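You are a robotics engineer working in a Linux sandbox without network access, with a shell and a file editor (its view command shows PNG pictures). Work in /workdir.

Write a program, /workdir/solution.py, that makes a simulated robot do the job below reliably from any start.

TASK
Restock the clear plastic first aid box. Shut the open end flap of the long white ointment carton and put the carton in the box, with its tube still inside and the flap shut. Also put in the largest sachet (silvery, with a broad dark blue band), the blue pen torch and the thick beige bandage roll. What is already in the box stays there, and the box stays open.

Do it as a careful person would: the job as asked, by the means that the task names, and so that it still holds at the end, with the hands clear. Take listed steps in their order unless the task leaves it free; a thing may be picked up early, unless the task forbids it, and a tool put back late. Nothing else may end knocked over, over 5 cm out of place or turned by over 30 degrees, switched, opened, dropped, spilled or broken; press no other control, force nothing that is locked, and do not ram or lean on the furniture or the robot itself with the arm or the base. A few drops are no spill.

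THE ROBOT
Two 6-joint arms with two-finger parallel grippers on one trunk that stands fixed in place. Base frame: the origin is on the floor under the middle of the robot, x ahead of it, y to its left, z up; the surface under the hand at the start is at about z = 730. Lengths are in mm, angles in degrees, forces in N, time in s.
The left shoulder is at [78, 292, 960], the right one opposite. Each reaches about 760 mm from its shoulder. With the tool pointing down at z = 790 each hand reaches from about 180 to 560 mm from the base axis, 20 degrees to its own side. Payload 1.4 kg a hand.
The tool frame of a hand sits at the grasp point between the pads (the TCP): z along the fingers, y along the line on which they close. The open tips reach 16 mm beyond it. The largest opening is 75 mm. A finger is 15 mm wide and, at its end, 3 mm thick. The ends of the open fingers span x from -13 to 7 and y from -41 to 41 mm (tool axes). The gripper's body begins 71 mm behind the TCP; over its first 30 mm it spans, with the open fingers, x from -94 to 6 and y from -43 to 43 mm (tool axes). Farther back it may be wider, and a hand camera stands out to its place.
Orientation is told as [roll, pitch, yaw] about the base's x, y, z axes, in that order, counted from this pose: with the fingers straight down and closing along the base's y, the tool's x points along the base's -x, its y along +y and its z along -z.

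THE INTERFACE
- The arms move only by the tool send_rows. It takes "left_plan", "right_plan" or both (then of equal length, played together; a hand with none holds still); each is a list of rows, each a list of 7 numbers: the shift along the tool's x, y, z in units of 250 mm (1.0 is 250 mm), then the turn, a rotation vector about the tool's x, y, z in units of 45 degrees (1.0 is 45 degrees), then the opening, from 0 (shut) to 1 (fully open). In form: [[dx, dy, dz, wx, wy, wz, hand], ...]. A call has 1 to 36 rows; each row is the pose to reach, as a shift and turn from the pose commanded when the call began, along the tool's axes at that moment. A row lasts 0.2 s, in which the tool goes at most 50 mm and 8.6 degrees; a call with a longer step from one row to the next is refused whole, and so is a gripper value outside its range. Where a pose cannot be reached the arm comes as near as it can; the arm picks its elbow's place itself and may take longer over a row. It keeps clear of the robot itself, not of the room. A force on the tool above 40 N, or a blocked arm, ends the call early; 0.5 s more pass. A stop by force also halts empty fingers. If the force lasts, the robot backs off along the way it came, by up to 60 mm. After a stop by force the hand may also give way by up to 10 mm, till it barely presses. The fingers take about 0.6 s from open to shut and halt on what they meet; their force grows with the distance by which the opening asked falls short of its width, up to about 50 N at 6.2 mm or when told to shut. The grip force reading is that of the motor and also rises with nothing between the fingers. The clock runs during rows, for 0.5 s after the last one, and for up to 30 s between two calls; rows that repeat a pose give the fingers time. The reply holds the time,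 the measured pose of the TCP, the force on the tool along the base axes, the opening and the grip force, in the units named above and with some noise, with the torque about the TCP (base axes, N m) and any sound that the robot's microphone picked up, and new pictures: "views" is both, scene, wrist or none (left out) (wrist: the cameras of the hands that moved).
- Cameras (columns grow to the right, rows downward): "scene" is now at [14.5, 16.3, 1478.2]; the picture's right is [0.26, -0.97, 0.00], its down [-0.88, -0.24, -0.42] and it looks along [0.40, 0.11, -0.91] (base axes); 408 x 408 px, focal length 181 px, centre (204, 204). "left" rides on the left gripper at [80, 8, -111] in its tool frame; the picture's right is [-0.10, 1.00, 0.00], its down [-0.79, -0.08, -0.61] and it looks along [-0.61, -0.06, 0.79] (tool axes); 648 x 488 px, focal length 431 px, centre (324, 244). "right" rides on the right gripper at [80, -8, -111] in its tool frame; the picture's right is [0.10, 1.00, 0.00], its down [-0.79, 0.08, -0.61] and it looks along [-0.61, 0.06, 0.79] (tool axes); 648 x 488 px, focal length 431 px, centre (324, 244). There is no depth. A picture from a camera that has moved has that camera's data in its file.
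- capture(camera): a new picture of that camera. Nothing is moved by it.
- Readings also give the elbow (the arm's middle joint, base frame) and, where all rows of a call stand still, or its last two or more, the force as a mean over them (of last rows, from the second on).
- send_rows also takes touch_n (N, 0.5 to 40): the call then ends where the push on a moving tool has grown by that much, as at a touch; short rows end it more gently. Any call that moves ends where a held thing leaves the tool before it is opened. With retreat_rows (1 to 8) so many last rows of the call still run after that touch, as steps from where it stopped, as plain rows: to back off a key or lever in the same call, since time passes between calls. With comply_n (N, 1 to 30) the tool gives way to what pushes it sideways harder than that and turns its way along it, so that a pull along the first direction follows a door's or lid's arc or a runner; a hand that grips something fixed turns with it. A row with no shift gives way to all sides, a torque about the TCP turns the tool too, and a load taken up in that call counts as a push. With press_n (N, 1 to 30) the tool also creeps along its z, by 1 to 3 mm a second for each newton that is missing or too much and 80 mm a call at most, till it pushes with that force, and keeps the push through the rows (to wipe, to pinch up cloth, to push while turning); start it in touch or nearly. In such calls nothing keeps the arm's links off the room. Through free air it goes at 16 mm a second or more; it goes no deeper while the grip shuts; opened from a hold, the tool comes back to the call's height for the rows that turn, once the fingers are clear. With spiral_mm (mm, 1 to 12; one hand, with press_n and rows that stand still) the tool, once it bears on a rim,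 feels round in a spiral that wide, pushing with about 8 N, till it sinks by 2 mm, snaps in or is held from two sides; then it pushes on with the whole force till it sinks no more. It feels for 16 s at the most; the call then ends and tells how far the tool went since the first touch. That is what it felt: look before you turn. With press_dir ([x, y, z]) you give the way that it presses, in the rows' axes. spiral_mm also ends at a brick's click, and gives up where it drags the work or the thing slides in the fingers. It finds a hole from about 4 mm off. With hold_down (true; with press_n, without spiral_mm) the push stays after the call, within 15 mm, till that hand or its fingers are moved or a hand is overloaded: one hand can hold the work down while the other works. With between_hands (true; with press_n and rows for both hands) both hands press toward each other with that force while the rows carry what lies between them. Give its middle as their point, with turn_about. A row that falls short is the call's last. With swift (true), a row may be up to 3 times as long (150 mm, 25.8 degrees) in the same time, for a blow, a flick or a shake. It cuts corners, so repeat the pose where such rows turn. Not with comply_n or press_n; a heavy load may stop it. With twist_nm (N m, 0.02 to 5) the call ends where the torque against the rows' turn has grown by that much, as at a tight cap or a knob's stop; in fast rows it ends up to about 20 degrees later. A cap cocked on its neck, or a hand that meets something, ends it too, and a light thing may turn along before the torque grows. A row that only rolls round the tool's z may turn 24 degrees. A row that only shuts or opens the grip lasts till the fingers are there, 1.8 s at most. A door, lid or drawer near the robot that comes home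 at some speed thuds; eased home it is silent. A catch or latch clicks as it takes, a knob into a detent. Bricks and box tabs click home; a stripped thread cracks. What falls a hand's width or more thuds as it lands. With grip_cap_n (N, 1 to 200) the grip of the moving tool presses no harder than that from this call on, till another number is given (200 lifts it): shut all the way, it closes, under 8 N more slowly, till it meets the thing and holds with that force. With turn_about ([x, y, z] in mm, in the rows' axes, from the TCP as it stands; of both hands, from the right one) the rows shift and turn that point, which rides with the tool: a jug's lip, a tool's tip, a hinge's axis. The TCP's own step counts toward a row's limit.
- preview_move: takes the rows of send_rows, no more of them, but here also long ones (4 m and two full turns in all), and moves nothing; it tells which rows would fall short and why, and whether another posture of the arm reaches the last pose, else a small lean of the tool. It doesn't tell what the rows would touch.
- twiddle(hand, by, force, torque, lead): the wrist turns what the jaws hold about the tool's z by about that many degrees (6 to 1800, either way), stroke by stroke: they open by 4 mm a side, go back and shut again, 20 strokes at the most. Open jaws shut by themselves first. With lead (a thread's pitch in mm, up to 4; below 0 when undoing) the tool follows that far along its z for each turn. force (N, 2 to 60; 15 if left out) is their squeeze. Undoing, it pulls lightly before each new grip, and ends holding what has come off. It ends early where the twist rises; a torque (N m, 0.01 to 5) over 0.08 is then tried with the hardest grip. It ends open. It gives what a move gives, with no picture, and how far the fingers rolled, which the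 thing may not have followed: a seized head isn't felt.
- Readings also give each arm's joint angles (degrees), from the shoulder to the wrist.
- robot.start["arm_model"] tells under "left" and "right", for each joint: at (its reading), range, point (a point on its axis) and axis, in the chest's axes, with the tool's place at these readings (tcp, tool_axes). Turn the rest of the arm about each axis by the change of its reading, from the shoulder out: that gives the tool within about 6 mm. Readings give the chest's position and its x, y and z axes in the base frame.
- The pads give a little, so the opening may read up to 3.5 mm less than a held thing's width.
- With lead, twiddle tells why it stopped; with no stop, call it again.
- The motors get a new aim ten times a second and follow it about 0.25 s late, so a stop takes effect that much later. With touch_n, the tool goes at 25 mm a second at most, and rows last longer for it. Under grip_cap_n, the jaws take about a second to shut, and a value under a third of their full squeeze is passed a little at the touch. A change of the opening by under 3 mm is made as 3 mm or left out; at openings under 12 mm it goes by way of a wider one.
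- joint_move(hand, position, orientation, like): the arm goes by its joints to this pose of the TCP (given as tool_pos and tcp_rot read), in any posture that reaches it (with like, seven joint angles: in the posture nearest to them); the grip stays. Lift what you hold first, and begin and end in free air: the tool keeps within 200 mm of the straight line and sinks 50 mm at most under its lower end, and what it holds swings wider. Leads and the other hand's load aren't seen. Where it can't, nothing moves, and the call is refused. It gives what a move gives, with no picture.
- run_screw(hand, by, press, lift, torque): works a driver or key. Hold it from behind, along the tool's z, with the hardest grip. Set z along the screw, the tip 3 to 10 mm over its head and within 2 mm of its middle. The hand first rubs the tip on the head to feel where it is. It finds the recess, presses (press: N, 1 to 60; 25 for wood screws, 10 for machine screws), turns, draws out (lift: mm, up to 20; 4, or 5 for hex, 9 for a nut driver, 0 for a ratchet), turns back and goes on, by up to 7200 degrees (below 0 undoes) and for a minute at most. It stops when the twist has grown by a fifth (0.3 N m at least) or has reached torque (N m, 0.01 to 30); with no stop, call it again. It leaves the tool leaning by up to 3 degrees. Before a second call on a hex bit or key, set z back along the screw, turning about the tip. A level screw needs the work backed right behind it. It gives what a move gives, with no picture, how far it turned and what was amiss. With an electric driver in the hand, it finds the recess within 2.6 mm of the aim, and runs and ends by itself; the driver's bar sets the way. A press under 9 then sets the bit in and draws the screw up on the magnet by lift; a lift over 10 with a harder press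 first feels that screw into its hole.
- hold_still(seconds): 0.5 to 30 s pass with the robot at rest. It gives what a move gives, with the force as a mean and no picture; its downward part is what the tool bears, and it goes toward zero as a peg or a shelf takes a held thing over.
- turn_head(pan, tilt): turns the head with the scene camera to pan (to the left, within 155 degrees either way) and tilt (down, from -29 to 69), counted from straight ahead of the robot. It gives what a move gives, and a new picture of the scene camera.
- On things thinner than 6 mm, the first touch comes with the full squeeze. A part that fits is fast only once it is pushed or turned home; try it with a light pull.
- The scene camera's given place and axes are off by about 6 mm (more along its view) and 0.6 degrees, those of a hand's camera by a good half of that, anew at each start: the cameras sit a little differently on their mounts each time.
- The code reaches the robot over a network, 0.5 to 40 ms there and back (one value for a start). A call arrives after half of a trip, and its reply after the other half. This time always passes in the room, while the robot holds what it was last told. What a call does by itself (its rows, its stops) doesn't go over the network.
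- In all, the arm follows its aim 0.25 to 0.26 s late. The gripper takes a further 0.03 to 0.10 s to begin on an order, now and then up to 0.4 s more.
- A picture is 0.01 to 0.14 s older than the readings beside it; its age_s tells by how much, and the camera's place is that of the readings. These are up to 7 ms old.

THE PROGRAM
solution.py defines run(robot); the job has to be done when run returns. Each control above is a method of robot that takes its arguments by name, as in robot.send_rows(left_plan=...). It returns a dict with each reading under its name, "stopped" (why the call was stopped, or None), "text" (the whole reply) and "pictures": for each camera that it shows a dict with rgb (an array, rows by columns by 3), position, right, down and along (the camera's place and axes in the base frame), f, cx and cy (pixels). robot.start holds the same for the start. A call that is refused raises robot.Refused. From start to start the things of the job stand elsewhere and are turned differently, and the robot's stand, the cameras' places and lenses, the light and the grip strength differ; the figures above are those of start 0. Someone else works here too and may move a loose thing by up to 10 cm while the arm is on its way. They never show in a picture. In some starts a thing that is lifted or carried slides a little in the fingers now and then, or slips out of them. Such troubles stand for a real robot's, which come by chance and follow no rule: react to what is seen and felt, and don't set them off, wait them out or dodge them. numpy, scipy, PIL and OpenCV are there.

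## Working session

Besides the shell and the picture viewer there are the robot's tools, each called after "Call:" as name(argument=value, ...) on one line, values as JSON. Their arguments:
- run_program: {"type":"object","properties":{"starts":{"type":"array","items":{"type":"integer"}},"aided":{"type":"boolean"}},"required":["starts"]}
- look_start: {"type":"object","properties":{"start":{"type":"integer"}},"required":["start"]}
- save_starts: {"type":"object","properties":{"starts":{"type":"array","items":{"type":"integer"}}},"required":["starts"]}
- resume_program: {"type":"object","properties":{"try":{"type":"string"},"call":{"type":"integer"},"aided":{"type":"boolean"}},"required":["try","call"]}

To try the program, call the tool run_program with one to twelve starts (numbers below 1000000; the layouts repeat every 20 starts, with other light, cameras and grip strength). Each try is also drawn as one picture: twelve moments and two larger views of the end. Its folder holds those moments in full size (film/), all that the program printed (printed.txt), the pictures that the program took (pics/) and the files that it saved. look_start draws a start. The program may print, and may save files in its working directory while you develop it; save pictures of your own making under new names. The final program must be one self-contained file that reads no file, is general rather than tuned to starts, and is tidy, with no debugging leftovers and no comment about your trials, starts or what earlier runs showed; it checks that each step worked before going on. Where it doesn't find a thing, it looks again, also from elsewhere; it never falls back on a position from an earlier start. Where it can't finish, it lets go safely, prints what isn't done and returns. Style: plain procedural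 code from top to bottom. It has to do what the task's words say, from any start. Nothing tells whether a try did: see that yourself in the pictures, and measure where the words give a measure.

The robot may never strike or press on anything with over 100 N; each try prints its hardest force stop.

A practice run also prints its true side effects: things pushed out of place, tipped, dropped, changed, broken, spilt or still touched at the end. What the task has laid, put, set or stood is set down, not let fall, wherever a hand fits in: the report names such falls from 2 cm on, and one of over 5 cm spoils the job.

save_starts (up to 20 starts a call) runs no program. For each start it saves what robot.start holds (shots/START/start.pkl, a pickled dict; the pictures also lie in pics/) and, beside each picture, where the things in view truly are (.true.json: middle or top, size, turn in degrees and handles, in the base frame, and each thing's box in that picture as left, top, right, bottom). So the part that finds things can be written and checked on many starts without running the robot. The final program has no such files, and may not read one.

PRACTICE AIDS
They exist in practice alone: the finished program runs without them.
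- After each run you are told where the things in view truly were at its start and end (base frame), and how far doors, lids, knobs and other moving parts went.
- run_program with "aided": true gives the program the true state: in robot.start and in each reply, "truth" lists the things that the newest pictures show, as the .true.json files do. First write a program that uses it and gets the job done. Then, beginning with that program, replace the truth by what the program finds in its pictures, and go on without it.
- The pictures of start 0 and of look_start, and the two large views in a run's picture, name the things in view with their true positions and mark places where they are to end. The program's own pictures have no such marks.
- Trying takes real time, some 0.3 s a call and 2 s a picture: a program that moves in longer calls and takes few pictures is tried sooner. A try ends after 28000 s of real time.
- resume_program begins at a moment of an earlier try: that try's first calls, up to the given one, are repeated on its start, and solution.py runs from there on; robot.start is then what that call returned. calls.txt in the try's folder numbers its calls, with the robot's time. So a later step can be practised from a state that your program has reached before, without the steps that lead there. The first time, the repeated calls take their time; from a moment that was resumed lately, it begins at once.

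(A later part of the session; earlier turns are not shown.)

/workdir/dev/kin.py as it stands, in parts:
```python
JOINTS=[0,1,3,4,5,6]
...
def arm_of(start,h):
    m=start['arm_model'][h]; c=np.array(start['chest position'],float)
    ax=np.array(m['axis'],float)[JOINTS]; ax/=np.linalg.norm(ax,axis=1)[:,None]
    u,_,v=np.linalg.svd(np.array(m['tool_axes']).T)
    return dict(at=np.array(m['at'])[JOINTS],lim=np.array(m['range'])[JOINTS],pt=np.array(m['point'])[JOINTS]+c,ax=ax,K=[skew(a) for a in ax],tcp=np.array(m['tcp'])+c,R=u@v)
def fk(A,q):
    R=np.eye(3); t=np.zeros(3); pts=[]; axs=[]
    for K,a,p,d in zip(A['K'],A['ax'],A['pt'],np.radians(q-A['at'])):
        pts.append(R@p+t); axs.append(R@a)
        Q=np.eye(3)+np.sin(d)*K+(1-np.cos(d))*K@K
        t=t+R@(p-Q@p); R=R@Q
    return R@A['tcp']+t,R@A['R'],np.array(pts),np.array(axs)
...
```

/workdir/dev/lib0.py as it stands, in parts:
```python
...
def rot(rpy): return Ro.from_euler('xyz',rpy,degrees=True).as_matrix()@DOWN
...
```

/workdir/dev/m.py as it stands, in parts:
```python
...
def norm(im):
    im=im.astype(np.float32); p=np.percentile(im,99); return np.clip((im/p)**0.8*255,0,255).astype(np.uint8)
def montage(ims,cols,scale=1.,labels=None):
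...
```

View /workdir/dev/a.png

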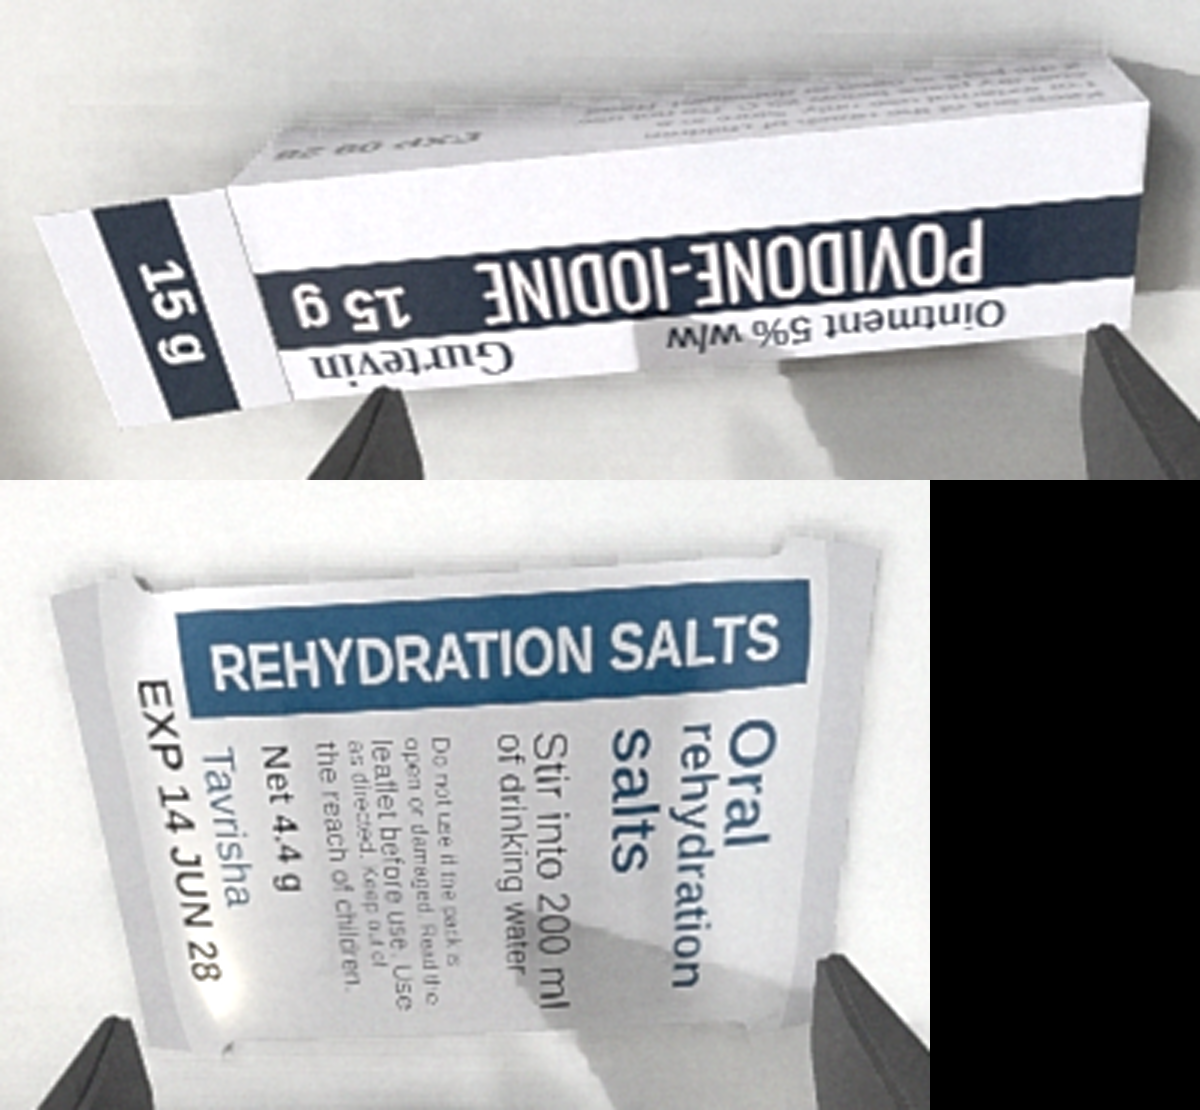

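```bash
cd /workdir; cat > dev/gt.py <<'E'
"""dev only: true camera poses by bundle adjustment with templates as ground control"""
import cv2,numpy as np,sys,pickle
from scipy.spatial.transform import Rotation as Ro
from scipy.optimize import least_squares
from scipy.sparse import lil_matrix
np.set_printoptions(suppress=True,precision=1,linewidth=170)
def turn(v): return Ro.from_rotvec(np.radians(v)).as_matrix()
def rvec(R): return np.degrees(Ro.from_matrix(R).as_rotvec())
K=2.5
def tmpl(fn,off,px,mm,size):
    im=cv2.imread(fn,0); px=(np.array(px,np.float32)+.5)/3-.5+off
    dst=(np.array(mm,np.float32)*[1,-1]+np.array(size)/2)*K
    H=cv2.getPerspectiveTransform(px.astype(np.float32),dst.astype(np.float32))
    return cv2.warpPerspective(im,H,(int(size[0]*K),int(size[1]*K)),flags=cv2.INTER_CUBIC)
TC=tmpl('/workdir/runs/003_start6/pics/034_left.png',[80,60],[(226,186),(295,400),(1148,101),(1129,327)],[(59,-15.5),(59,15.5),(-59,-15.5),(-59,15.5)],(130,40))
TS=tmpl('/workdir/runs/003_start6/pics/019_left.png',[170,10],[(50,114),(882,65),(836,540),(150,562)],[(55,-34.5),(-55,-34.5),(-55,34.5),(55,34.5)],(120,76))
sift=cv2.SIFT_create(contrastThreshold=0.03)
def nrm(g): return np.clip(g.astype(np.float32)/np.percentile(g,97)*220,0,255).astype(np.uint8)
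def feat(g,mask=None):
    k,d=sift.detectAndCompute(g,mask); return np.array([p.pt for p in k]).reshape(-1,2),d
FC=feat(nrm(TC)); FS=feat(nrm(TS))
def Rof(p): return np.c_[p['right'],p['down'],p['along']]
def Kof(p): return np.array([[p['f'],0,p['cx']-.5],[0,p['f'],p['cy']-.5],[0,0,1]])
def orthoH(p,z,c,half,k=K):
    A=np.array([[1/k,0,c[0]-half],[0,-1/k,c[1]+half],[0,0,z]])-np.outer(p['position'],[0,0,1])
    return Kof(p)@Rof(p).T@A
def fingermask(h):
    m=np.full((488,648),255,np.uint8)
    cv2.fillPoly(m,[np.array([(0,330),(110,270),(200,160),(232,170),(232,380),(425,380),(425,160),(460,160),(540,270),(648,330),(648,488),(0,488)])],0)
    return m
def match(a,b,ratio=.8):
    if a[1] is None or b[1] is None or len(a[0])<4 or len(b[0])<4: return np.zeros((0,2),int)
    m=cv2.BFMatcher().knnMatch(a[1],b[1],k=2)
    return np.array([(x.queryIdx,x.trainIdx) for x,y in m if x.distance<ratio*y.distance]).reshape(-1,2)
def ph(H,x): y=np.c_[x,np.ones(len(x))]@H.T; return y[:,:2]/y[:,2:]
def project(P,pos,R,p):
    q=(P-pos)@R; return np.c_[p['cx']-.5+p['f']*q[:,0]/q[:,2],p['cy']-.5+p['f']*q[:,1]/q[:,2]]
def gcps(p,T,h):
    g=nrm(cv2.cvtColor(p['rgb'],cv2.COLOR_RGB2GRAY)); out=[]
    c=T['ointment carton']; s=T['rehydration salts sachet']; sc=np.array(s['corners'])
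    ax=sc[1]+sc[2]-sc[0]-sc[3]
    for Tm,size,cen,yaw,z,lim in((TC,(130,40),c['centre'],np.radians(c['yaw']),755,(57,13)),(TS,(120,76),sc.mean(0),np.arctan2(ax[1],ax[0]),733.8,(45,28))):
        H=orthoH(p,z,cen,130); o=cv2.warpPerspective(g,H,(650,650),flags=cv2.INTER_LINEAR|cv2.WARP_INVERSE_MAP)
        mk=cv2.warpPerspective(fingermask(h),H,(650,650),flags=cv2.INTER_NEAREST|cv2.WARP_INVERSE_MAP)
        F=FC if Tm is TC else FS; G=feat(o,mk); m=match(F,G,.85)
        if len(m)<8: continue
        A,inl=cv2.estimateAffine2D(F[0][m[:,0]],G[0][m[:,1]],ransacReprojThreshold=3)
        if A is None or inl.sum()<8 or abs(np.linalg.det(A[:,:2])-1)>.4: continue
        m=m[inl.ravel()>0]; loc=(F[0][m[:,0]]/K-np.array(size)/2)*[1,-1]; ok=(np.abs(loc)<lim).all(1)
        R=turn([0,0,np.degrees(yaw)])[:2,:2]
        W=np.c_[loc@R.T+np.array(cen)[:2],np.full(len(loc),z)]
        out.append((W[ok],ph(H,G[0][m[:,1]])[ok]))
    return out
def solve(L,h):
    T={t['name']:t for t in L[0]['truth']}
    rs=[]; seen=set()
    for r in L:
        if h in r.get('pictures',{}) and id(r['pictures'][h]) not in seen and r[h+'_width']>70: seen.add(id(r['pictures'][h])); rs.append(r)
    P=[r['pictures'][h] for r in rs]; cen=T['ointment carton']['centre']; Fs=[]
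    for p in P:
        g=nrm(cv2.cvtColor(p['rgb'],cv2.COLOR_RGB2GRAY)); H=orthoH(p,745,cen,350,1.5)
        o=cv2.warpPerspective(g,H,(1050,1050),flags=cv2.INTER_LINEAR|cv2.WARP_INVERSE_MAP)
        mk=cv2.erode(cv2.warpPerspective(fingermask(h),H,(1050,1050),flags=cv2.INTER_NEAREST|cv2.WARP_INVERSE_MAP),np.ones((9,9)))
        f=feat(o,mk); Fs.append((f[0],f[1],ph(H,f[0])))
    G=[gcps(p,T,h) for p in P]; pairs=[]
    for i in range(len(P)):
        for j in range(i):
            m=match(Fs[i],Fs[j],.75)
            if len(m)<10: continue
            m=m[np.linalg.norm(Fs[i][0][m[:,0]]-Fs[j][0][m[:,1]],axis=1)<110]
            if len(m)<10: continue
            A,inl=cv2.estimateAffine2D(Fs[i][0][m[:,0]],Fs[j][0][m[:,1]],ransacReprojThreshold=25)
            m=m[inl.ravel()>0][:80]
            if len(m)>=10: pairs.append((i,j,Fs[i][2][m[:,0]],Fs[j][2][m[:,1]]))
    rays=lambda p,u: np.c_[u,np.ones(len(u))]@np.linalg.inv(Kof(p)).T
    un=lambda v:v/np.linalg.norm(v,axis=1)[:,None]
    pairs=[(i,j,un(rays(P[i],a)),un(rays(P[j],b))) for i,j,a,b in pairs]
    def poses(x): return [(p['position']+v[:3],turn(v[3:])@Rof(p)) for p,v in zip(P,x.reshape(-1,6))]
    def res(x,blocks=None):
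        C=poses(x); r=[]
        for i,g in enumerate(G):
            for W,u in g:
                r.append((project(W,*C[i],P[i])-u).ravel())
                if blocks is not None: blocks.append((len(r[-1]),[i]))
        for i,j,a,b in pairs:
            a=a@C[i][1].T; b=b@C[j][1].T; t=C[j][0]-C[i][0]; t=t/np.linalg.norm(t)
            na=np.cross(t,a); nb=np.cross(t,b)
            r.append(431*(na*b).sum(1)/np.sqrt((na**2).sum(1)+(nb**2).sum(1)))
            if blocks is not None: blocks.append((len(r[-1]),[i,j]))
        for i,v in enumerate(x.reshape(-1,6)):
            r.append(v/[30,30,30,10,10,10])
            if blocks is not None: blocks.append((6,[i]))
        return np.concatenate(r)
    x=np.zeros(6*len(P)); B=[]; n=len(res(x,B)); Sp=lil_matrix((n,len(x)),dtype=int); k=0
    for l,ii in B:
        for i in ii: Sp[k:k+l,6*i:6*i+6]=1
        k+=l
    from scipy.optimize._numdiff import approx_derivative,group_columns
    gr=group_columns(Sp.tocsc())
    for sc in [30,10,5,3,2,1.5,1,1,1,.7,.7,.7,.7,.7]:
        r=res(x); J=approx_derivative(res,x,method='2-point',abs_step=1e-3,f0=r,sparsity=(Sp,gr)).toarray()
        w=1/(1+(r/sc)**2); w[-len(x):]=1; Hs=J.T@(J*w[:,None]); x=x-np.linalg.solve(Hs,J.T@(w*r))
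    sd=np.sqrt(np.diag(np.linalg.inv(Hs))).reshape(-1,6)
    print(h,'median res',np.median(np.abs(r)),len(pairs),'pairs')
    return [dict(reply={k:v for k,v in r.items() if k not in('pictures','truth')},pic={k:v for k,v in p.items() if k!='rgb'},pose=c,sd=s,x=v,n=sum(len(w) for w,u in g)) for r,p,c,s,v,g in zip(rs,P,poses(x),sd,x.reshape(-1,6),G)]
if __name__=='__main__':
    for d in sys.argv[1:]:
        L=pickle.load(open(d+'/log.pkl','rb')); out={h:solve(L,h) for h in('left','right')}; out['start']={k:v for k,v in L[0].items() if k!='pictures'}
        pickle.dump(out,open(d+'/gt.pkl','wb'))
E
time python3 dev/gt.py runs/005_start0 runs/005_start4 runs/005_start8
cat > dev/t3.py <<'E'
exec(open('dev/lib0.py').read())
G=pickle.load(open('runs/005_start0/gt.pkl','rb'))
for h in('left',):
  for g in G[h]:
    r=g['reply']; p=np.array(r[h+'_tool_pos']); R=rot(r[h+'_tcp_rot']); dR=turn(g['x'][3:])
    tp=g['pose'][0]+dR@(p-g['pic']['position'])
    print(np.array(r[h+'_joint angles'])[[0,1,3,4,5,6]].round(),'dtcp',tp-p,'rot',g['x'][3:],'tool',R.T@g['x'][3:],'sd',g['sd'][[0,2,3]],g['n'])
E
python3 dev/t3.py
```

```text
left median res 0.1204128207783981 268 pairs
right median res 0.12957449752303662 249 pairs
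left median res 0.1368587280842843 272 pairs
right median res 0.1229670738859324 210 pairs
left median res 0.14414506124581006 275 pairs
right median res 0.1326171466387013 247 pairs
[25.  5. 96. 80. 90. 25.] dtcp [-5.8  1.2 -3.8] rot [-0.8 -3.1  0.3] tool [ 0.8 -3.1 -0.3] sd [1.4 1.1 0.2] 101
[ 44.  26.  92.  69. 106. -20.] dtcp [-5.3 -1.4 -2.9] rot [-1.3 -3.1  0.1] tool [-2.1 -2.4 -1.1] sd [0.9 0.6 0.2] 153
[ 13.  -5. 132.  44.  67.  22.] dtcp [-4.6  0.9 -3.6] rot [-0.5 -3.   0.1] tool [ 0.8 -2.6  1.1] sd [0.6 0.8 0.2] 85
[ 33.  11. 111.  52.  87. -72.] dtcp [-3.9  1.  -1.8] rot [-1.1 -3.   0.5] tool [-3.2 -0.3 -0.3] sd [1.2 1.1 0.2] 66
[ 11. -38. 149.  48.  70. -31.] dtcp [-3.7  2.3 -3.6] rot [-0.5 -2.9  0.2] tool [-1.6 -2.4  0.9] sd [0.8 1.3 0.2] 48
[ 26.  -9. 124.  55.  74. -90.] dtcp [-3.9  2.1 -1.9] rot [-0.9 -2.9  0.5] tool [-3.   0.6  0.5] sd [0.9 1.  0.2] 53
[ 17.   3. 113.  57.  70.   6.] dtcp [-5.6  0.9 -3.1] rot [-0.4 -3.   0.1] tool [-0.2 -2.8  1. ] sd [0.7 0.7 0.1] 121
[ 46. -29. 143.  45. 106. -44.] dtcp [-5.5  0.1 -1.3] rot [-1.4 -2.9  0.4] tool [-2.9 -1.3 -0.8] sd [0.8 0.8 0.1] 87
[ 51.  -2. 138.  25. 104.  74.] dtcp [-3.9 -2.6 -0.3] rot [-1.3 -2.9  0.4] tool [ 2.3 -2.2 -0.6] sd [0.5 1.2 0.1] 67
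[ 60. -14. 148.  25. 118. -38.] dtcp [-5.1 -0.2 -1.2] rot [-1.8 -2.9  0.4] tool [-3.  -1.1 -1.2] sd [0.6 0.7 0.2] 56
[ 16. -10. 128.  52.  65.   4.] dtcp [-5.4  1.4 -3.8] rot [-0.4 -3.  -0. ] tool [-0.2 -2.7  1.4] sd [0.7 0.8 0.1] 63
[ 30.  -9. 146.  23.  75.  36.] dtcp [-3.2 -0.7 -1.5] rot [-0.8 -3.   0.5] tool [ 1.  -2.9  0.6] sd [0.7 0.9 0.2] 56
[  7.  16. 111.  51.  69. -67.] dtcp [-2.4  1.8 -2.4] rot [-0.3 -2.8 -0.1] tool [-2.3 -1.   1.1] sd [0.8 0.7 0.2] 184
[ -0.   5. 114.  68.  74. -76.] dtcp [-2.4  3.4 -4.8] rot [-0.2 -3.  -0.1] tool [-2.7 -0.8  0.9] sd [0.9 1.  0.2] 87
[ 32.  12. 109.  50.  86.  29.] dtcp [-4.2 -0.8 -1.6] rot [-0.7 -2.9  0.5] tool [ 0.5 -3.  -0.1] sd [0.6 0.6 0.1] 119
[ 16. -12. 148.  19.  81. -17.] dtcp [-2.5 -0.1 -0.6] rot [-0.5 -2.7  0.3] tool [-1.2 -2.5  0.3] sd [0.6 1.  0.2] 76
[ 34.  13. 105.  60.  82. -45.] dtcp [-5.3  1.  -2.7] rot [-1.  -3.3  0.5] tool [-3.1 -1.6  0.1] sd [0.9 0.6 0.2] 71
[ 38.  28.  96.  62.  89. -52.] dtcp [-4.4  0.3 -3.4] rot [-1.3 -3.6  0.5] tool [-3.6 -1.3 -0.6] sd [0.8 0.4 0.2] 139
[ 42.  20. 110.  48. 101.  14.] dtcp [-4.1 -1.4 -2.9] rot [-1.  -3.   0.4] tool [-0.5 -3.  -0.9] sd [0.4 0.5 0.1] 146
[ 45.   1. 112.  64. 104. -58.] dtcp [-6.8  0.7 -2.2] rot [-1.5 -3.3  0.5] tool [-3.3 -0.6 -1.2] sd [1.4 0.7 0.2] 108
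[ 55.   5. 102.  75. 104.  -5.] dtcp [-7.2 -1.3 -4. ] rot [-1.5 -3.   0.2] tool [-1.8 -2.6 -1. ] sd [0.9 0.9 0.2] 104
[ 10. -17. 130.  55.  78. -39.] dtcp [-4.2  2.7 -3.1] rot [-0.5 -3.   0.2] tool [-2.  -2.2  0.4] sd [0.8 0.9 0.1] 46
[ 16. -17. 152.  18.  81.  19.] dtcp [-2.4  0.7 -0.7] rot [-0.7 -2.9  0.5] tool [ 0.7 -3.   0.1] sd [0.7 1.1 0.2] 85
[-23.  -4. 104.  80.  90. -23.] dtcp [ 5.1 15.2 -2.2] rot [-0.6 -1.5 -1.4] tool [ 0.6 -1.5  1.4] sd [2.2 2.2 0.2] 14
real	3m5.639s
user	3m28.799s
sys	0m4.556s
```

```bash
cd /workdir; cat > dev/t4.py <<'E'
exec(open('dev/lib0.py').read()); exec(open('dev/kin.py').read())
from scipy.optimize import least_squares
np.set_printoptions(precision=2)
def grav(A,q):
    t,R,pts,axs=fk(A,q)
    cs=[(pts[1]+pts[2])/2,(pts[2]+pts[3])/2,(pts[3]+pts[4])/2,pts[4],(pts[5]*2+t)/3]; ms=[1.5,1.0,.45,.4,.8]
    tau=np.zeros(6)
    for j in range(6):
        for k,(c,m) in enumerate(zip(cs,ms)):
            if k+1>=j: tau[j]+=axs[j]@np.cross((c-pts[j])/1000,[0,0,-9.81*m])
    return tau
for d in ['runs/005_start0','runs/005_start4','runs/005_start8']:
  G=pickle.load(open(d+'/gt.pkl','rb'))
  for h in('left','right'):
    A=arm_of(G['start'],h); D=[g for g in G[h] if g['n']>30]
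    for g in D:
        g['q']=np.array(g['reply'][h+'_joint angles'])[JOINTS]; g['tau']=grav(A,g['q'])
        p,R,_,_=fk(A,g['q']); g['cp']=R.T@(g['pic']['position']-p); g['cR']=R.T@np.c_[g['pic']['right'],g['pic']['down'],g['pic']['along']]
    def res(x,mode,raw=False):
        r=[]
        for g in D:
            p,R,_,_=fk(A,g['q']+x[:6]+(x[12:18]*g['tau'] if 's' in mode else 0))
            cp=p+R@(g['cp']+x[6:9]); cR=R@turn(x[9:12])@g['cR']
            if 'b' in mode: cp=cp+x[18:21]
            # compare where a point 250 mm in front of the camera lands
            a=cp+cR[:,2]*300-g['pose'][0]-g['pose'][1][:,2]*300
            r.append(np.r_[a,rvec(cR@g['pose'][1].T)*4])
        r=np.array(r)
        return r if raw else np.r_[r.ravel(),x[:6]/5,x[6:9]/3,x[9:12]/.4,x[12:18]/1,x[18:21]/5]
    for mode in['','s','sb']:
        s=least_squares(res,np.zeros(21),args=(mode,),loss='soft_l1'); r=res(s.x,mode,True)
        print(d[-6:],h,mode,'q',s.x[:6],'cam',s.x[6:12],'sag',s.x[13:18] if mode else '',s.x[18:] if 'b' in mode else '','mad',np.median(np.abs(r),0)*1.5)
E
python3 dev/t4.py
```

```text
start0 left  q [ 0.53 -2.59  3.42 -3.69  0.73  0.74] cam [ 1.92 -1.98 -1.45 -0.2  -0.15  0.07] sag   mad [1.99 0.97 2.11 2.42 1.09 1.29]
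start0 left s q [ 0.54 -3.31  2.   -3.9   0.72  0.77] cam [ 1.71 -1.72 -2.02 -0.23 -0.22  0.06] sag [ 0.14  0.29  0.16 -0.67  0.53]  mad [2.13 1.29 0.93 1.67 1.47 1.21]
start0 left sb q [ 0.02 -1.72  0.19 -1.78  0.74  0.22] cam [ 0.65 -0.97 -0.23 -0.16 -0.25  0.04] sag [ 0.04  0.04  0.12 -2.13  0.24] [-9.89  2.03 -7.88] mad [0.94 0.73 0.8  1.   0.89 1.15]
start0 right  q [ 0.11  0.3   0.28  0.    0.62 -1.53] cam [-2.58  1.58  4.38 -0.03 -0.22 -0.06] sag   mad [0.9  1.19 1.89 0.74 0.74 0.89]
start0 right s q [ 0.11  0.98 -1.69 -0.05  0.65 -1.51] cam [-2.2   1.6   3.38 -0.02 -0.2  -0.06] sag [-0.06  0.36 -0.26  0.11  0.63]  mad [1.23 1.47 1.22 0.71 0.75 0.72]
start0 right sb q [-0.47 -0.5  -0.24 -0.44  0.59 -2.07] cam [-2.75  1.15  4.56 -0.02 -0.15 -0.05] sag [-0.01  0.35 -0.32  0.43  0.45] [-1.48  6.36  0.72] mad [0.75 1.45 1.1  0.5  0.61 0.62]
start4 left  q [-0.46 -2.19  1.78  0.57  0.51 -3.67] cam [-1.96  3.09  6.69 -0.1   0.1  -0.07] sag   mad [0.44 1.6  0.66 1.69 3.31 0.69]
start4 left s q [-0.55 -0.48 -1.08 -0.3   0.6  -3.7 ] cam [-1.51  2.27  2.96  0.   -0.17 -0.05] sag [-0.15  0.63 -0.43 -2.44  0.08]  mad [0.64 1.32 0.73 1.18 1.81 1.17]
start4 left sb q [ 0.16 -1.56 -0.31  0.67  0.63 -3.02] cam [-1.12  1.85  0.26  0.02 -0.29 -0.05] sag [-0.08  0.43 -0.16 -2.75  0.01] [ 4.62  2.75 -6.59] mad [0.97 1.36 1.02 0.88 1.79 0.85]
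start4 right  q [0.28 0.38 0.41 0.62 2.29 2.11] cam [ 1.5  -0.83  5.2   0.37 -0.57  0.04] sag   mad [1.37 1.05 3.54 1.1  0.84 1.53]
start4 right s q [ 0.3   0.85 -4.07  0.65  2.3   2.16] cam [ 1.57 -0.81  3.57  0.39 -0.59  0.04] sag [-0.02  0.79 -0.43 -0.19  1.04]  mad [1.56 1.4  2.81 0.83 0.58 1.49]
start4 right sb q [-0.5  -0.41 -3.18  0.62  2.14  1.43] cam [ 1.12 -0.81  3.67  0.41 -0.53  0.04] sag [ 0.01  0.75 -0.2  -0.04  0.92] [-3.18  6.33 -2.71] mad [1.65 1.23 2.46 0.77 0.94 1.66]
start8 left  q [-0.04 -1.75  1.92 -1.51 -0.32 -0.38] cam [ 1.59  4.58  0.11 -0.52  0.06 -0.09] sag   mad [1.38 0.98 1.05 2.04 1.42 1.1 ]
start8 left s q [ 0.   -2.16  1.66 -1.81 -0.26 -0.34] cam [ 1.2   4.61 -0.04 -0.48  0.04 -0.09] sag [ 0.06  0.07  0.69 -0.6   0.15]  mad [1.1  0.88 0.78 1.39 1.02 0.75]
start8 left sb q [-0.22 -2.25  1.38 -0.79 -0.26 -0.56] cam [ 0.57  5.03 -0.65 -0.45  0.05 -0.1 ] sag [ 0.06 -0.07  0.81 -1.06  0.09] [-1.95 -0.83 -5.41] mad [1.05 0.66 0.83 0.63 0.81 0.66]
start8 right  q [ 1.69 -1.89  3.91 -5.01  2.42 -1.99] cam [-7.    5.27  5.66  0.42  0.02 -0.1 ] sag   mad [3.37 2.59 3.87 2.35 1.46 1.46]
start8 right s q [ 1.9  -3.9  -0.97 -4.48  2.56 -1.83] cam [-8.04  3.61  6.8   0.4   0.03 -0.09] sag [ 0.12  0.96 -1.05 -0.01  0.98]  mad [2.37 2.28 2.14 1.52 1.53 1.18]
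start8 right sb q [-0.5  -1.45 -2.04 -3.04  1.8  -4.06] cam [-9.77  2.5   7.59  0.38  0.08 -0.09] sag [ 0.04  0.51 -0.22 -0.74  0.68] [-22.21   4.32  -5.3 ] mad [0.83 0.75 2.22 1.08 0.62 1.54]
```

```bash
cd /workdir; cat > dev/t5.py <<'E'
exec(open('dev/lib0.py').read())
import sys; sys.path.insert(0,'dev'); from m import *
L=pickle.load(open('runs/005_start4/log.pkl','rb'))
ims=[]
for r in [L[-5],L[-3],L[-1]]:
    p=r['pictures']['left']; im=norm(p['rgb'][...,::-1]).copy(); w=r['left_width']; print(w)
    t=np.array(r['left_tool_pos']); R=rot(r['left_tcp_rot']); C=np.c_[p['right'],p['down'],p['along']]
    for x,y,z in [(0,w/2,0),(0,-w/2,0),(0,w/2,16),(0,-w/2,16),(7,w/2,16),(7,-w/2,16),(7,w/2,0),(7,-w/2,0),(6,43,-71),(6,-43,-71)]:
        q=(t+R@[x,y,z]-p['position'])@C; cv2.circle(im,(int(324+431.3*q[0]/q[2]),int(244+431.3*q[1]/q[2])),2,(0,0,255) if x==0 else (0,255,0),-1)
    ims.append(im)
cv2.imwrite('dev/a.png',montage(ims,3))
E
python3 dev/t5.py
```

```text
74.9
37.8
0.0
```

View /workdir/dev/a.png

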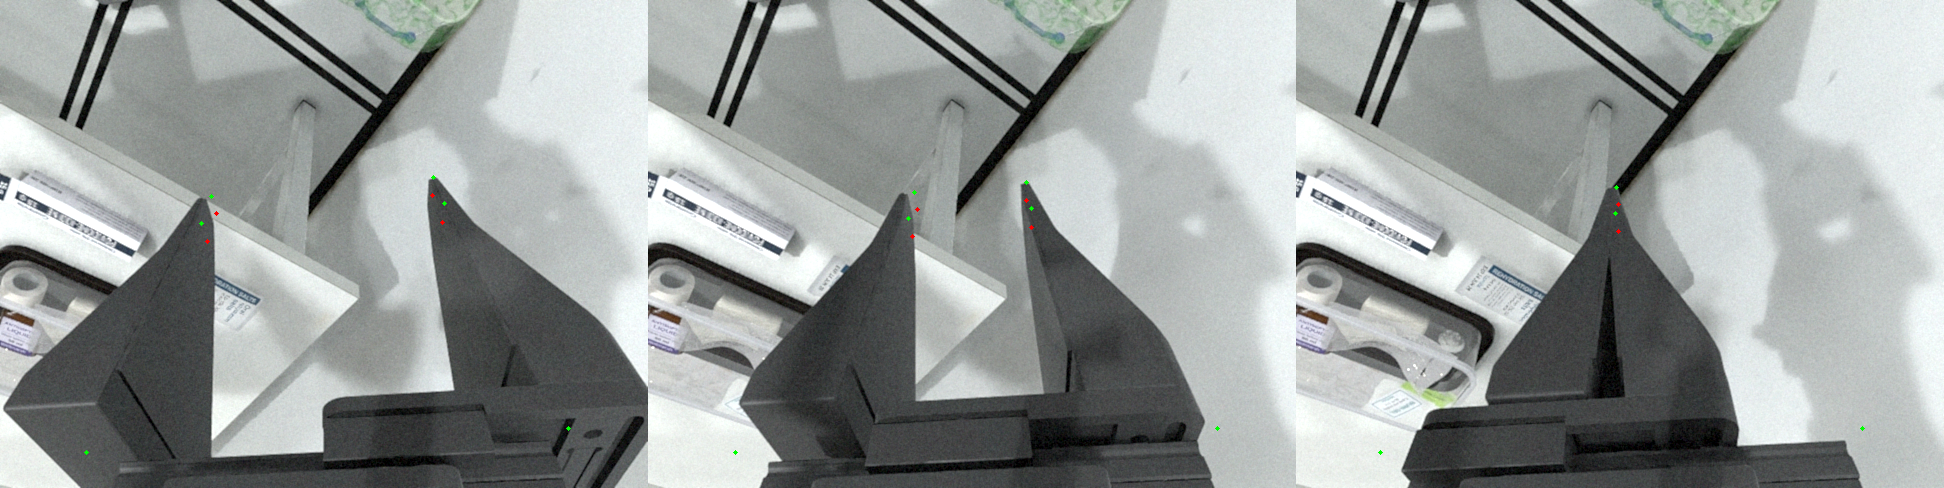

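```bash
cd /workdir; cat > dev/t6.py <<'E'
exec(open('dev/lib0.py').read())
import sys,json; sys.path.insert(0,'dev'); from m import *
np.set_printoptions(precision=2)
ims=[];out={'left':[],'right':[]}
for s in range(20):
  d=pickle.load(open(f'shots/{s}/start.pkl','rb'))
  for h in('left','right'):
    p=d['pictures'][h]; g=cv2.GaussianBlur(p['rgb'].astype(np.float32).mean(2),(0,0),0.8)
    t=np.array(d[h+'_tool_pos']); R=rot(d[h+'_tcp_rot']); C=R.T@np.c_[p['right'],p['down'],p['along']]; cp=R.T@(p['position']-t)
    rays=[]
    for sg in(-1,1):
        q=(np.array([6,sg*39,16])-cp)@C; u=np.array([323.5+431.3*q[0]/q[2],243.5+431.3*q[1]/q[2]]).round().astype(int)
        w=g[u[1]-35:u[1]+45,u[0]-40:u[0]+40]; lo,hi=np.percentile(w,5),np.percentile(w,60)
        n,lab=cv2.connectedComponents((w<(lo+hi)/2).astype(np.uint8)); k=np.bincount(lab[-1][lab[-1]>0]).argmax()
        ys,xs=np.nonzero(lab==k); top=ys.min(); 
        if top==0 or hi<lo*1.8 or (ys<top+8).sum()>80: continue
        c=np.array([xs[ys<top+5].mean()+u[0]-40,top+u[1]-35]); rays.append(C@[(c[0]-323.5)/431.3,(c[1]-243.5)/431.3,1])
        if s<4: im=cv2.resize(norm(p['rgb'])[u[1]-35:u[1]+45,u[0]-40:u[0]+40],None,fx=3,fy=3,interpolation=cv2.INTER_CUBIC); cv2.circle(im,(int((c[0]-u[0]+40.5)*3),int((top+.5)*3)),2,(0,0,255),-1); ims.append(im)
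    if len(rays)==2:
        a,b=rays; M=np.c_[b,-a]; k=np.linalg.lstsq(M,[0,78,0],rcond=None)[0]
        k=78/(b[1]/b[2]-a[1]/a[2]); A=cp+a/a[2]*k; B=cp+b/b[2]*k
        out[h].append(np.r_[(A+B)/2,(B-A)[0]])
  th=json.load(open(f'shots/{s}/pics/000_scene.true.json'))['things']; print([t['foot_top_z'][0] for t in th if t['name']=='first aid lid'],d['chest position'][2],end=' ')
for h in out: o=np.array(out[h]); print('\n',h,len(o),o.mean(0),o.std(0)); print(o.T)
print(cp,C)
cv2.imwrite('dev/a.png',montage(ims,7))
E
python3 dev/t6.py
```

```text
[730.0] 960.0 [730.0] 960.1 [730.0] 960.0 [] 960.0 [] 960.1 [730.0] 960.0 [730.0] 959.8 [730.0] 960.1 [730.0] 960.1 [730.0] 959.9 [] 960.0 [] 960.0 [730.0] 960.1 [730.0] 959.9 Traceback (most recent call last):
  File "/workdir/dev/t6.py", line 14, in <module>
    n,lab=cv2.connectedComponents((w<(lo+hi)/2).astype(np.uint8)); k=np.bincount(lab[-1][lab[-1]>0]).argmax()
                                                                     ~~~~~~~~~~~~~~~~~~~~~~~~~~~~~~~~~~~~~~^^
ValueError: attempt to get argmax of an empty sequence
```

View /workdir/dev/a.png

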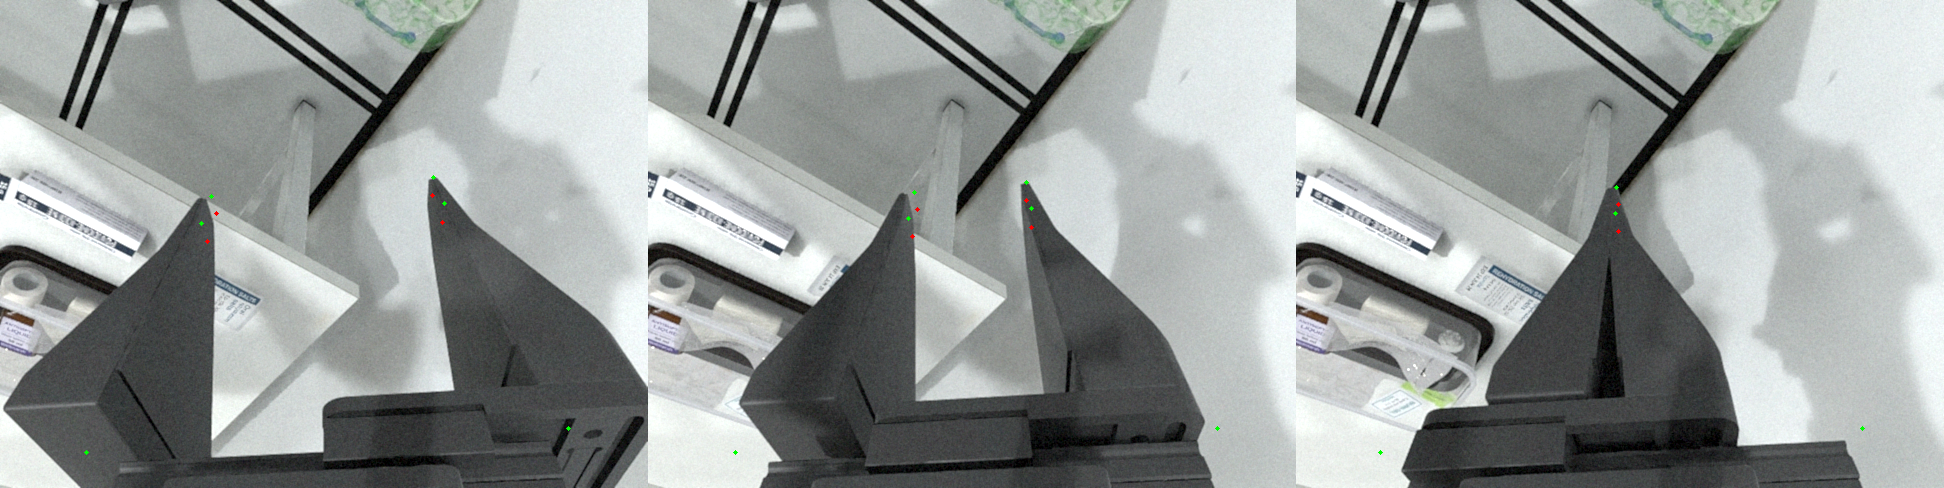

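```bash
cd /workdir; sed -i 's/; k=np.bincount(lab\[-1\]\[lab\[-1\]>0\]).argmax()/\n        if not lab[-1].any(): continue\n        k=np.bincount(lab[-1][lab[-1]>0]).argmax()/' dev/t6.py; python3 dev/t6.py
```

```text
[730.0] 960.0 [730.0] 960.1 [730.0] 960.0 [] 960.0 [] 960.1 [730.0] 960.0 [730.0] 959.8 [730.0] 960.1 [730.0] 960.1 [730.0] 959.9 [] 960.0 [] 960.0 [730.0] 960.1 [730.0] 959.9 [730.0] 959.9 [730.0] 959.9 [730.0] 960.0 [] 960.0 [730.0] 959.8 [730.0] 960.1 
 left 1 [ 4.87 -1.81 11.7  -0.77] [0. 0. 0. 0.]
[[ 4.87]
 [-1.81]
 [11.7 ]
 [-0.77]]

 right 0 nan nan
[]
[  80.01   -8.38 -111.62] [[ 0.1  -0.79 -0.61]
 [ 1.    0.08  0.06]
 [-0.   -0.61  0.79]]/workdir/dev/t6.py:26: RuntimeWarning: Mean of empty slice.
  for h in out: o=np.array(out[h]); print('\n',h,len(o),o.mean(0),o.std(0)); print(o.T)
numpy/_core/_methods.py:144: RuntimeWarning: invalid value encountered in scalar divide
  ret = ret.dtype.type(ret / rcount)
numpy/_core/_methods.py:222: RuntimeWarning: Degrees of freedom <= 0 for slice
  ret = _var(a, axis=axis, dtype=dtype, out=out, ddof=ddof,
numpy/_core/_methods.py:180: RuntimeWarning: invalid value encountered in divide
  arrmean = um.true_divide(arrmean, div, out=arrmean,
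numpy/_core/_methods.py:214: RuntimeWarning: invalid value encountered in scalar divide
  ret = ret.dtype.type(ret / rcount)
```

```bash
cd /workdir; sed -i 's/(ys<top+8).sum()>80/(ys<top+8).sum()>130/; s/hi<lo\*1.8/hi<lo*1.4/; s/print(\[t\[.foot_top_z.*$/pass/' dev/t6.py; python3 dev/t6.py
```

```text
 left 13 [10.45 -0.69  8.85 -4.36] [5.72 3.09 6.77 5.09]
[[  5.82  14.6    3.84  10.97   3.42   4.96   6.11  17.69   4.87  19.29  10.65  17.78  15.85]
 [  0.28   0.92   0.62   1.98   1.72  -6.     2.05  -4.05  -1.81  -2.44   5.1   -2.38  -4.95]
 [ 11.92   7.9   18.19  12.99  14.75  14.41  16.6    6.96  11.7    0.17  -1.07  -3.05   3.59]
 [  0.59  -4.42  -0.06   0.04  -0.23   0.64  -0.24  -9.68  -0.77 -11.91 -13.33  -8.66  -8.64]]

 right 11 [ 6.04 -1.39 18.08  3.35] [ 7.72  3.51 16.38  5.46]
[[ -2.64   8.94   6.7    7.89   5.63  15.66   9.11 -13.8   14.12   6.11   8.74]
 [ -9.14  -0.06  -2.15  -2.63   2.32  -1.67  -0.77  -4.5    5.49  -0.91  -1.28]
 [ 40.02  10.96   8.93  12.41   9.17   7.46   9.75  60.6    3.15  15.88  20.51]
 [ 13.06   0.07   0.09  -0.    -0.4    0.32   0.01  14.72   1.24  -0.17   7.92]]
[  80.01   -8.38 -111.62] [[ 0.1  -0.79 -0.61]
 [ 1.    0.08  0.06]
 [-0.   -0.61  0.79]]
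```

View /workdir/dev/a.png

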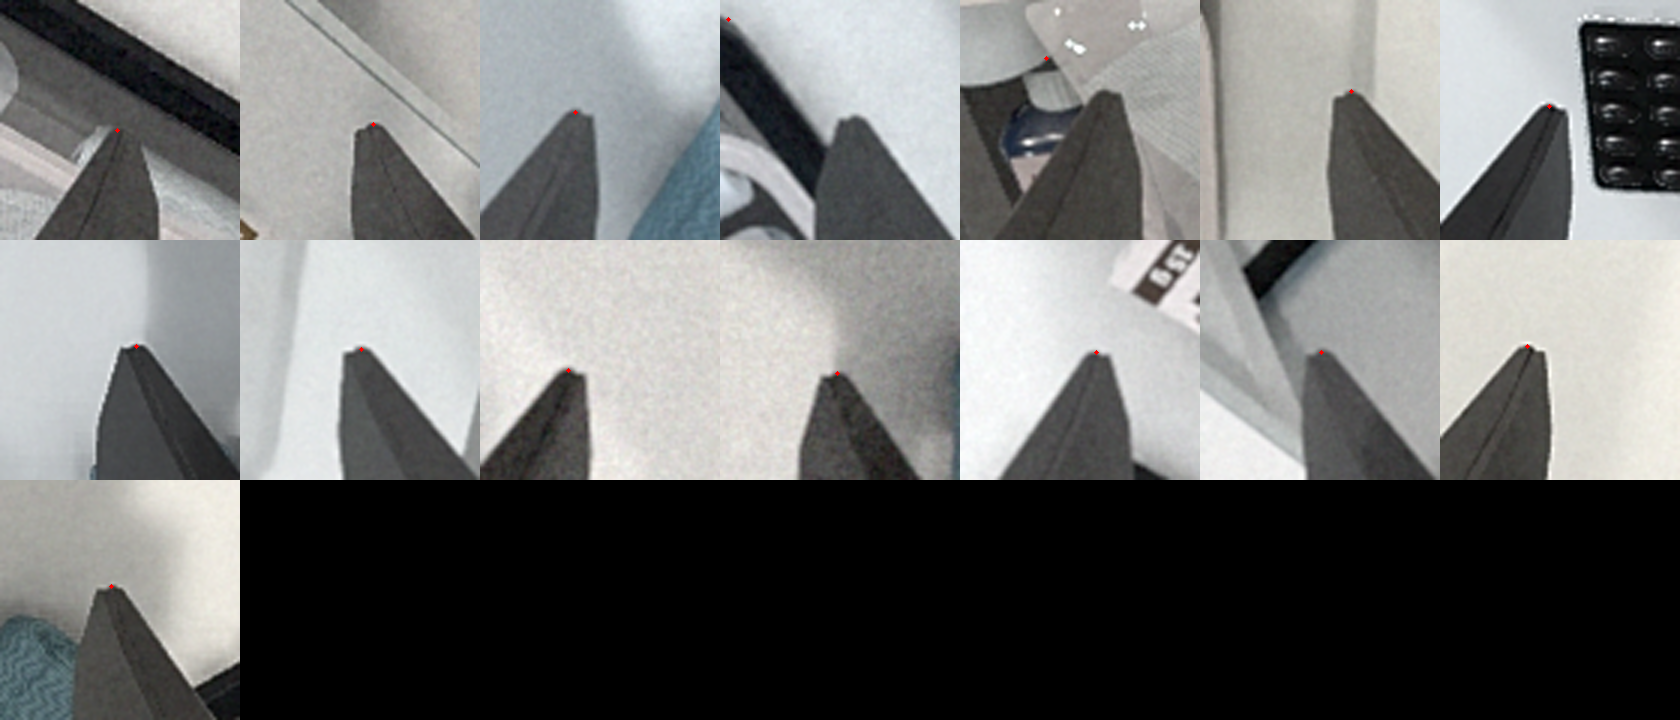

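```bash
cd /workdir; cat > dev/t7.py <<'E'
exec(open('dev/lib0.py').read())
np.set_printoptions(precision=2)
def tip(g,u):
    u=np.round(u).astype(int); w=cv2.resize(g[u[1]-30:u[1]+40,u[0]-25:u[0]+25],None,fx=4,fy=4,interpolation=cv2.INTER_CUBIC)
    lo,hi=np.percentile(w,5),np.percentile(w,70)
    n,lab=cv2.connectedComponents((w<(lo+hi)/2).astype(np.uint8)); k=np.bincount(lab[-1][lab[-1]>0]).argmax()
    ys,xs=np.nonzero(lab==k); top=np.sort(ys)[40]; s=ys<top+20
    return np.array([(xs[s].mean()+.5)/4-.5+u[0]-25,(top+.5)/4-.5+u[1]-30])
for d in ['runs/005_start0','runs/005_start4','runs/005_start8']:
  L=pickle.load(open(d+'/log.pkl','rb'))
  for h in('left','right'):
    out=[]
    for r in L[-5:-1]:
        p=r['pictures'][h]; w=r[h+'_width']; g=cv2.GaussianBlur(p['rgb'].astype(np.float32).mean(2),(0,0),0.8)
        t=np.array(r[h+'_tool_pos']); R=rot(r[h+'_tcp_rot']); C=R.T@np.c_[p['right'],p['down'],p['along']]; cp=R.T@(p['position']-t)
        rays=[]
        for sg in(-1,1):
            q=(np.array([6,sg*(w/2+1.5),14])-cp)@C; c=tip(g,np.array([323.5+431.3*q[0]/q[2],243.5+431.3*q[1]/q[2]]))
            rays.append(C@[(c[0]-323.5)/431.3,(c[1]-243.5)/431.3,1])
        a,b=rays; out.append([w,b[1]/b[2]-a[1]/a[2],(a[0]/a[2]+b[0]/b[2])/2,(a[1]/a[2]+b[1]/b[2])/2])
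    o=np.array(out)[:3]; k,c=np.polyfit(o[:,1],o[:,0],1); print(d,h,'depth',k,'extra',-c,'res',o[:,0]-k*o[:,1]-c,'tip',cp+k*np.r_[o[:,2:].mean(0),1],cp)
E
python3 dev/t7.py
```

```text
runs/005_start0 left depth 123.94223267589426 extra 3.719852759840294 res [-0.06  0.13 -0.07] tip [ 4.75  0.36 13.9 ] [  80.3     7.92 -110.04]
runs/005_start0 right depth 121.39449275047133 extra 3.572800451973414 res [-0.01  0.02 -0.01] tip [ 8.83 -0.63  9.68] [  79.57   -8.18 -111.71]
runs/005_start4 left depth 125.94527187849441 extra 3.720681041141465 res [-0.09  0.19 -0.1 ] tip [ 6.72 -2.06 15.76] [  79.99    7.83 -110.19]
runs/005_start4 right depth 121.97900178127627 extra 3.6600608192306527 res [-0.16  0.34 -0.17] tip [ 4.87  2.79 10.33] [  79.43   -8.07 -111.65]
runs/005_start8 left depth 124.29041812173288 extra 3.739882596900332 res [ 0.3  -0.59  0.29] tip [ 7.16 -6.23 14.04] [  80.31    7.72 -110.25]
runs/005_start8 right depth 118.66311600528121 extra 3.857218373841446 res [ 1.03 -1.84  0.81] tip [16.51 -0.95  7.29] [  80.19   -8.27 -111.37]
```

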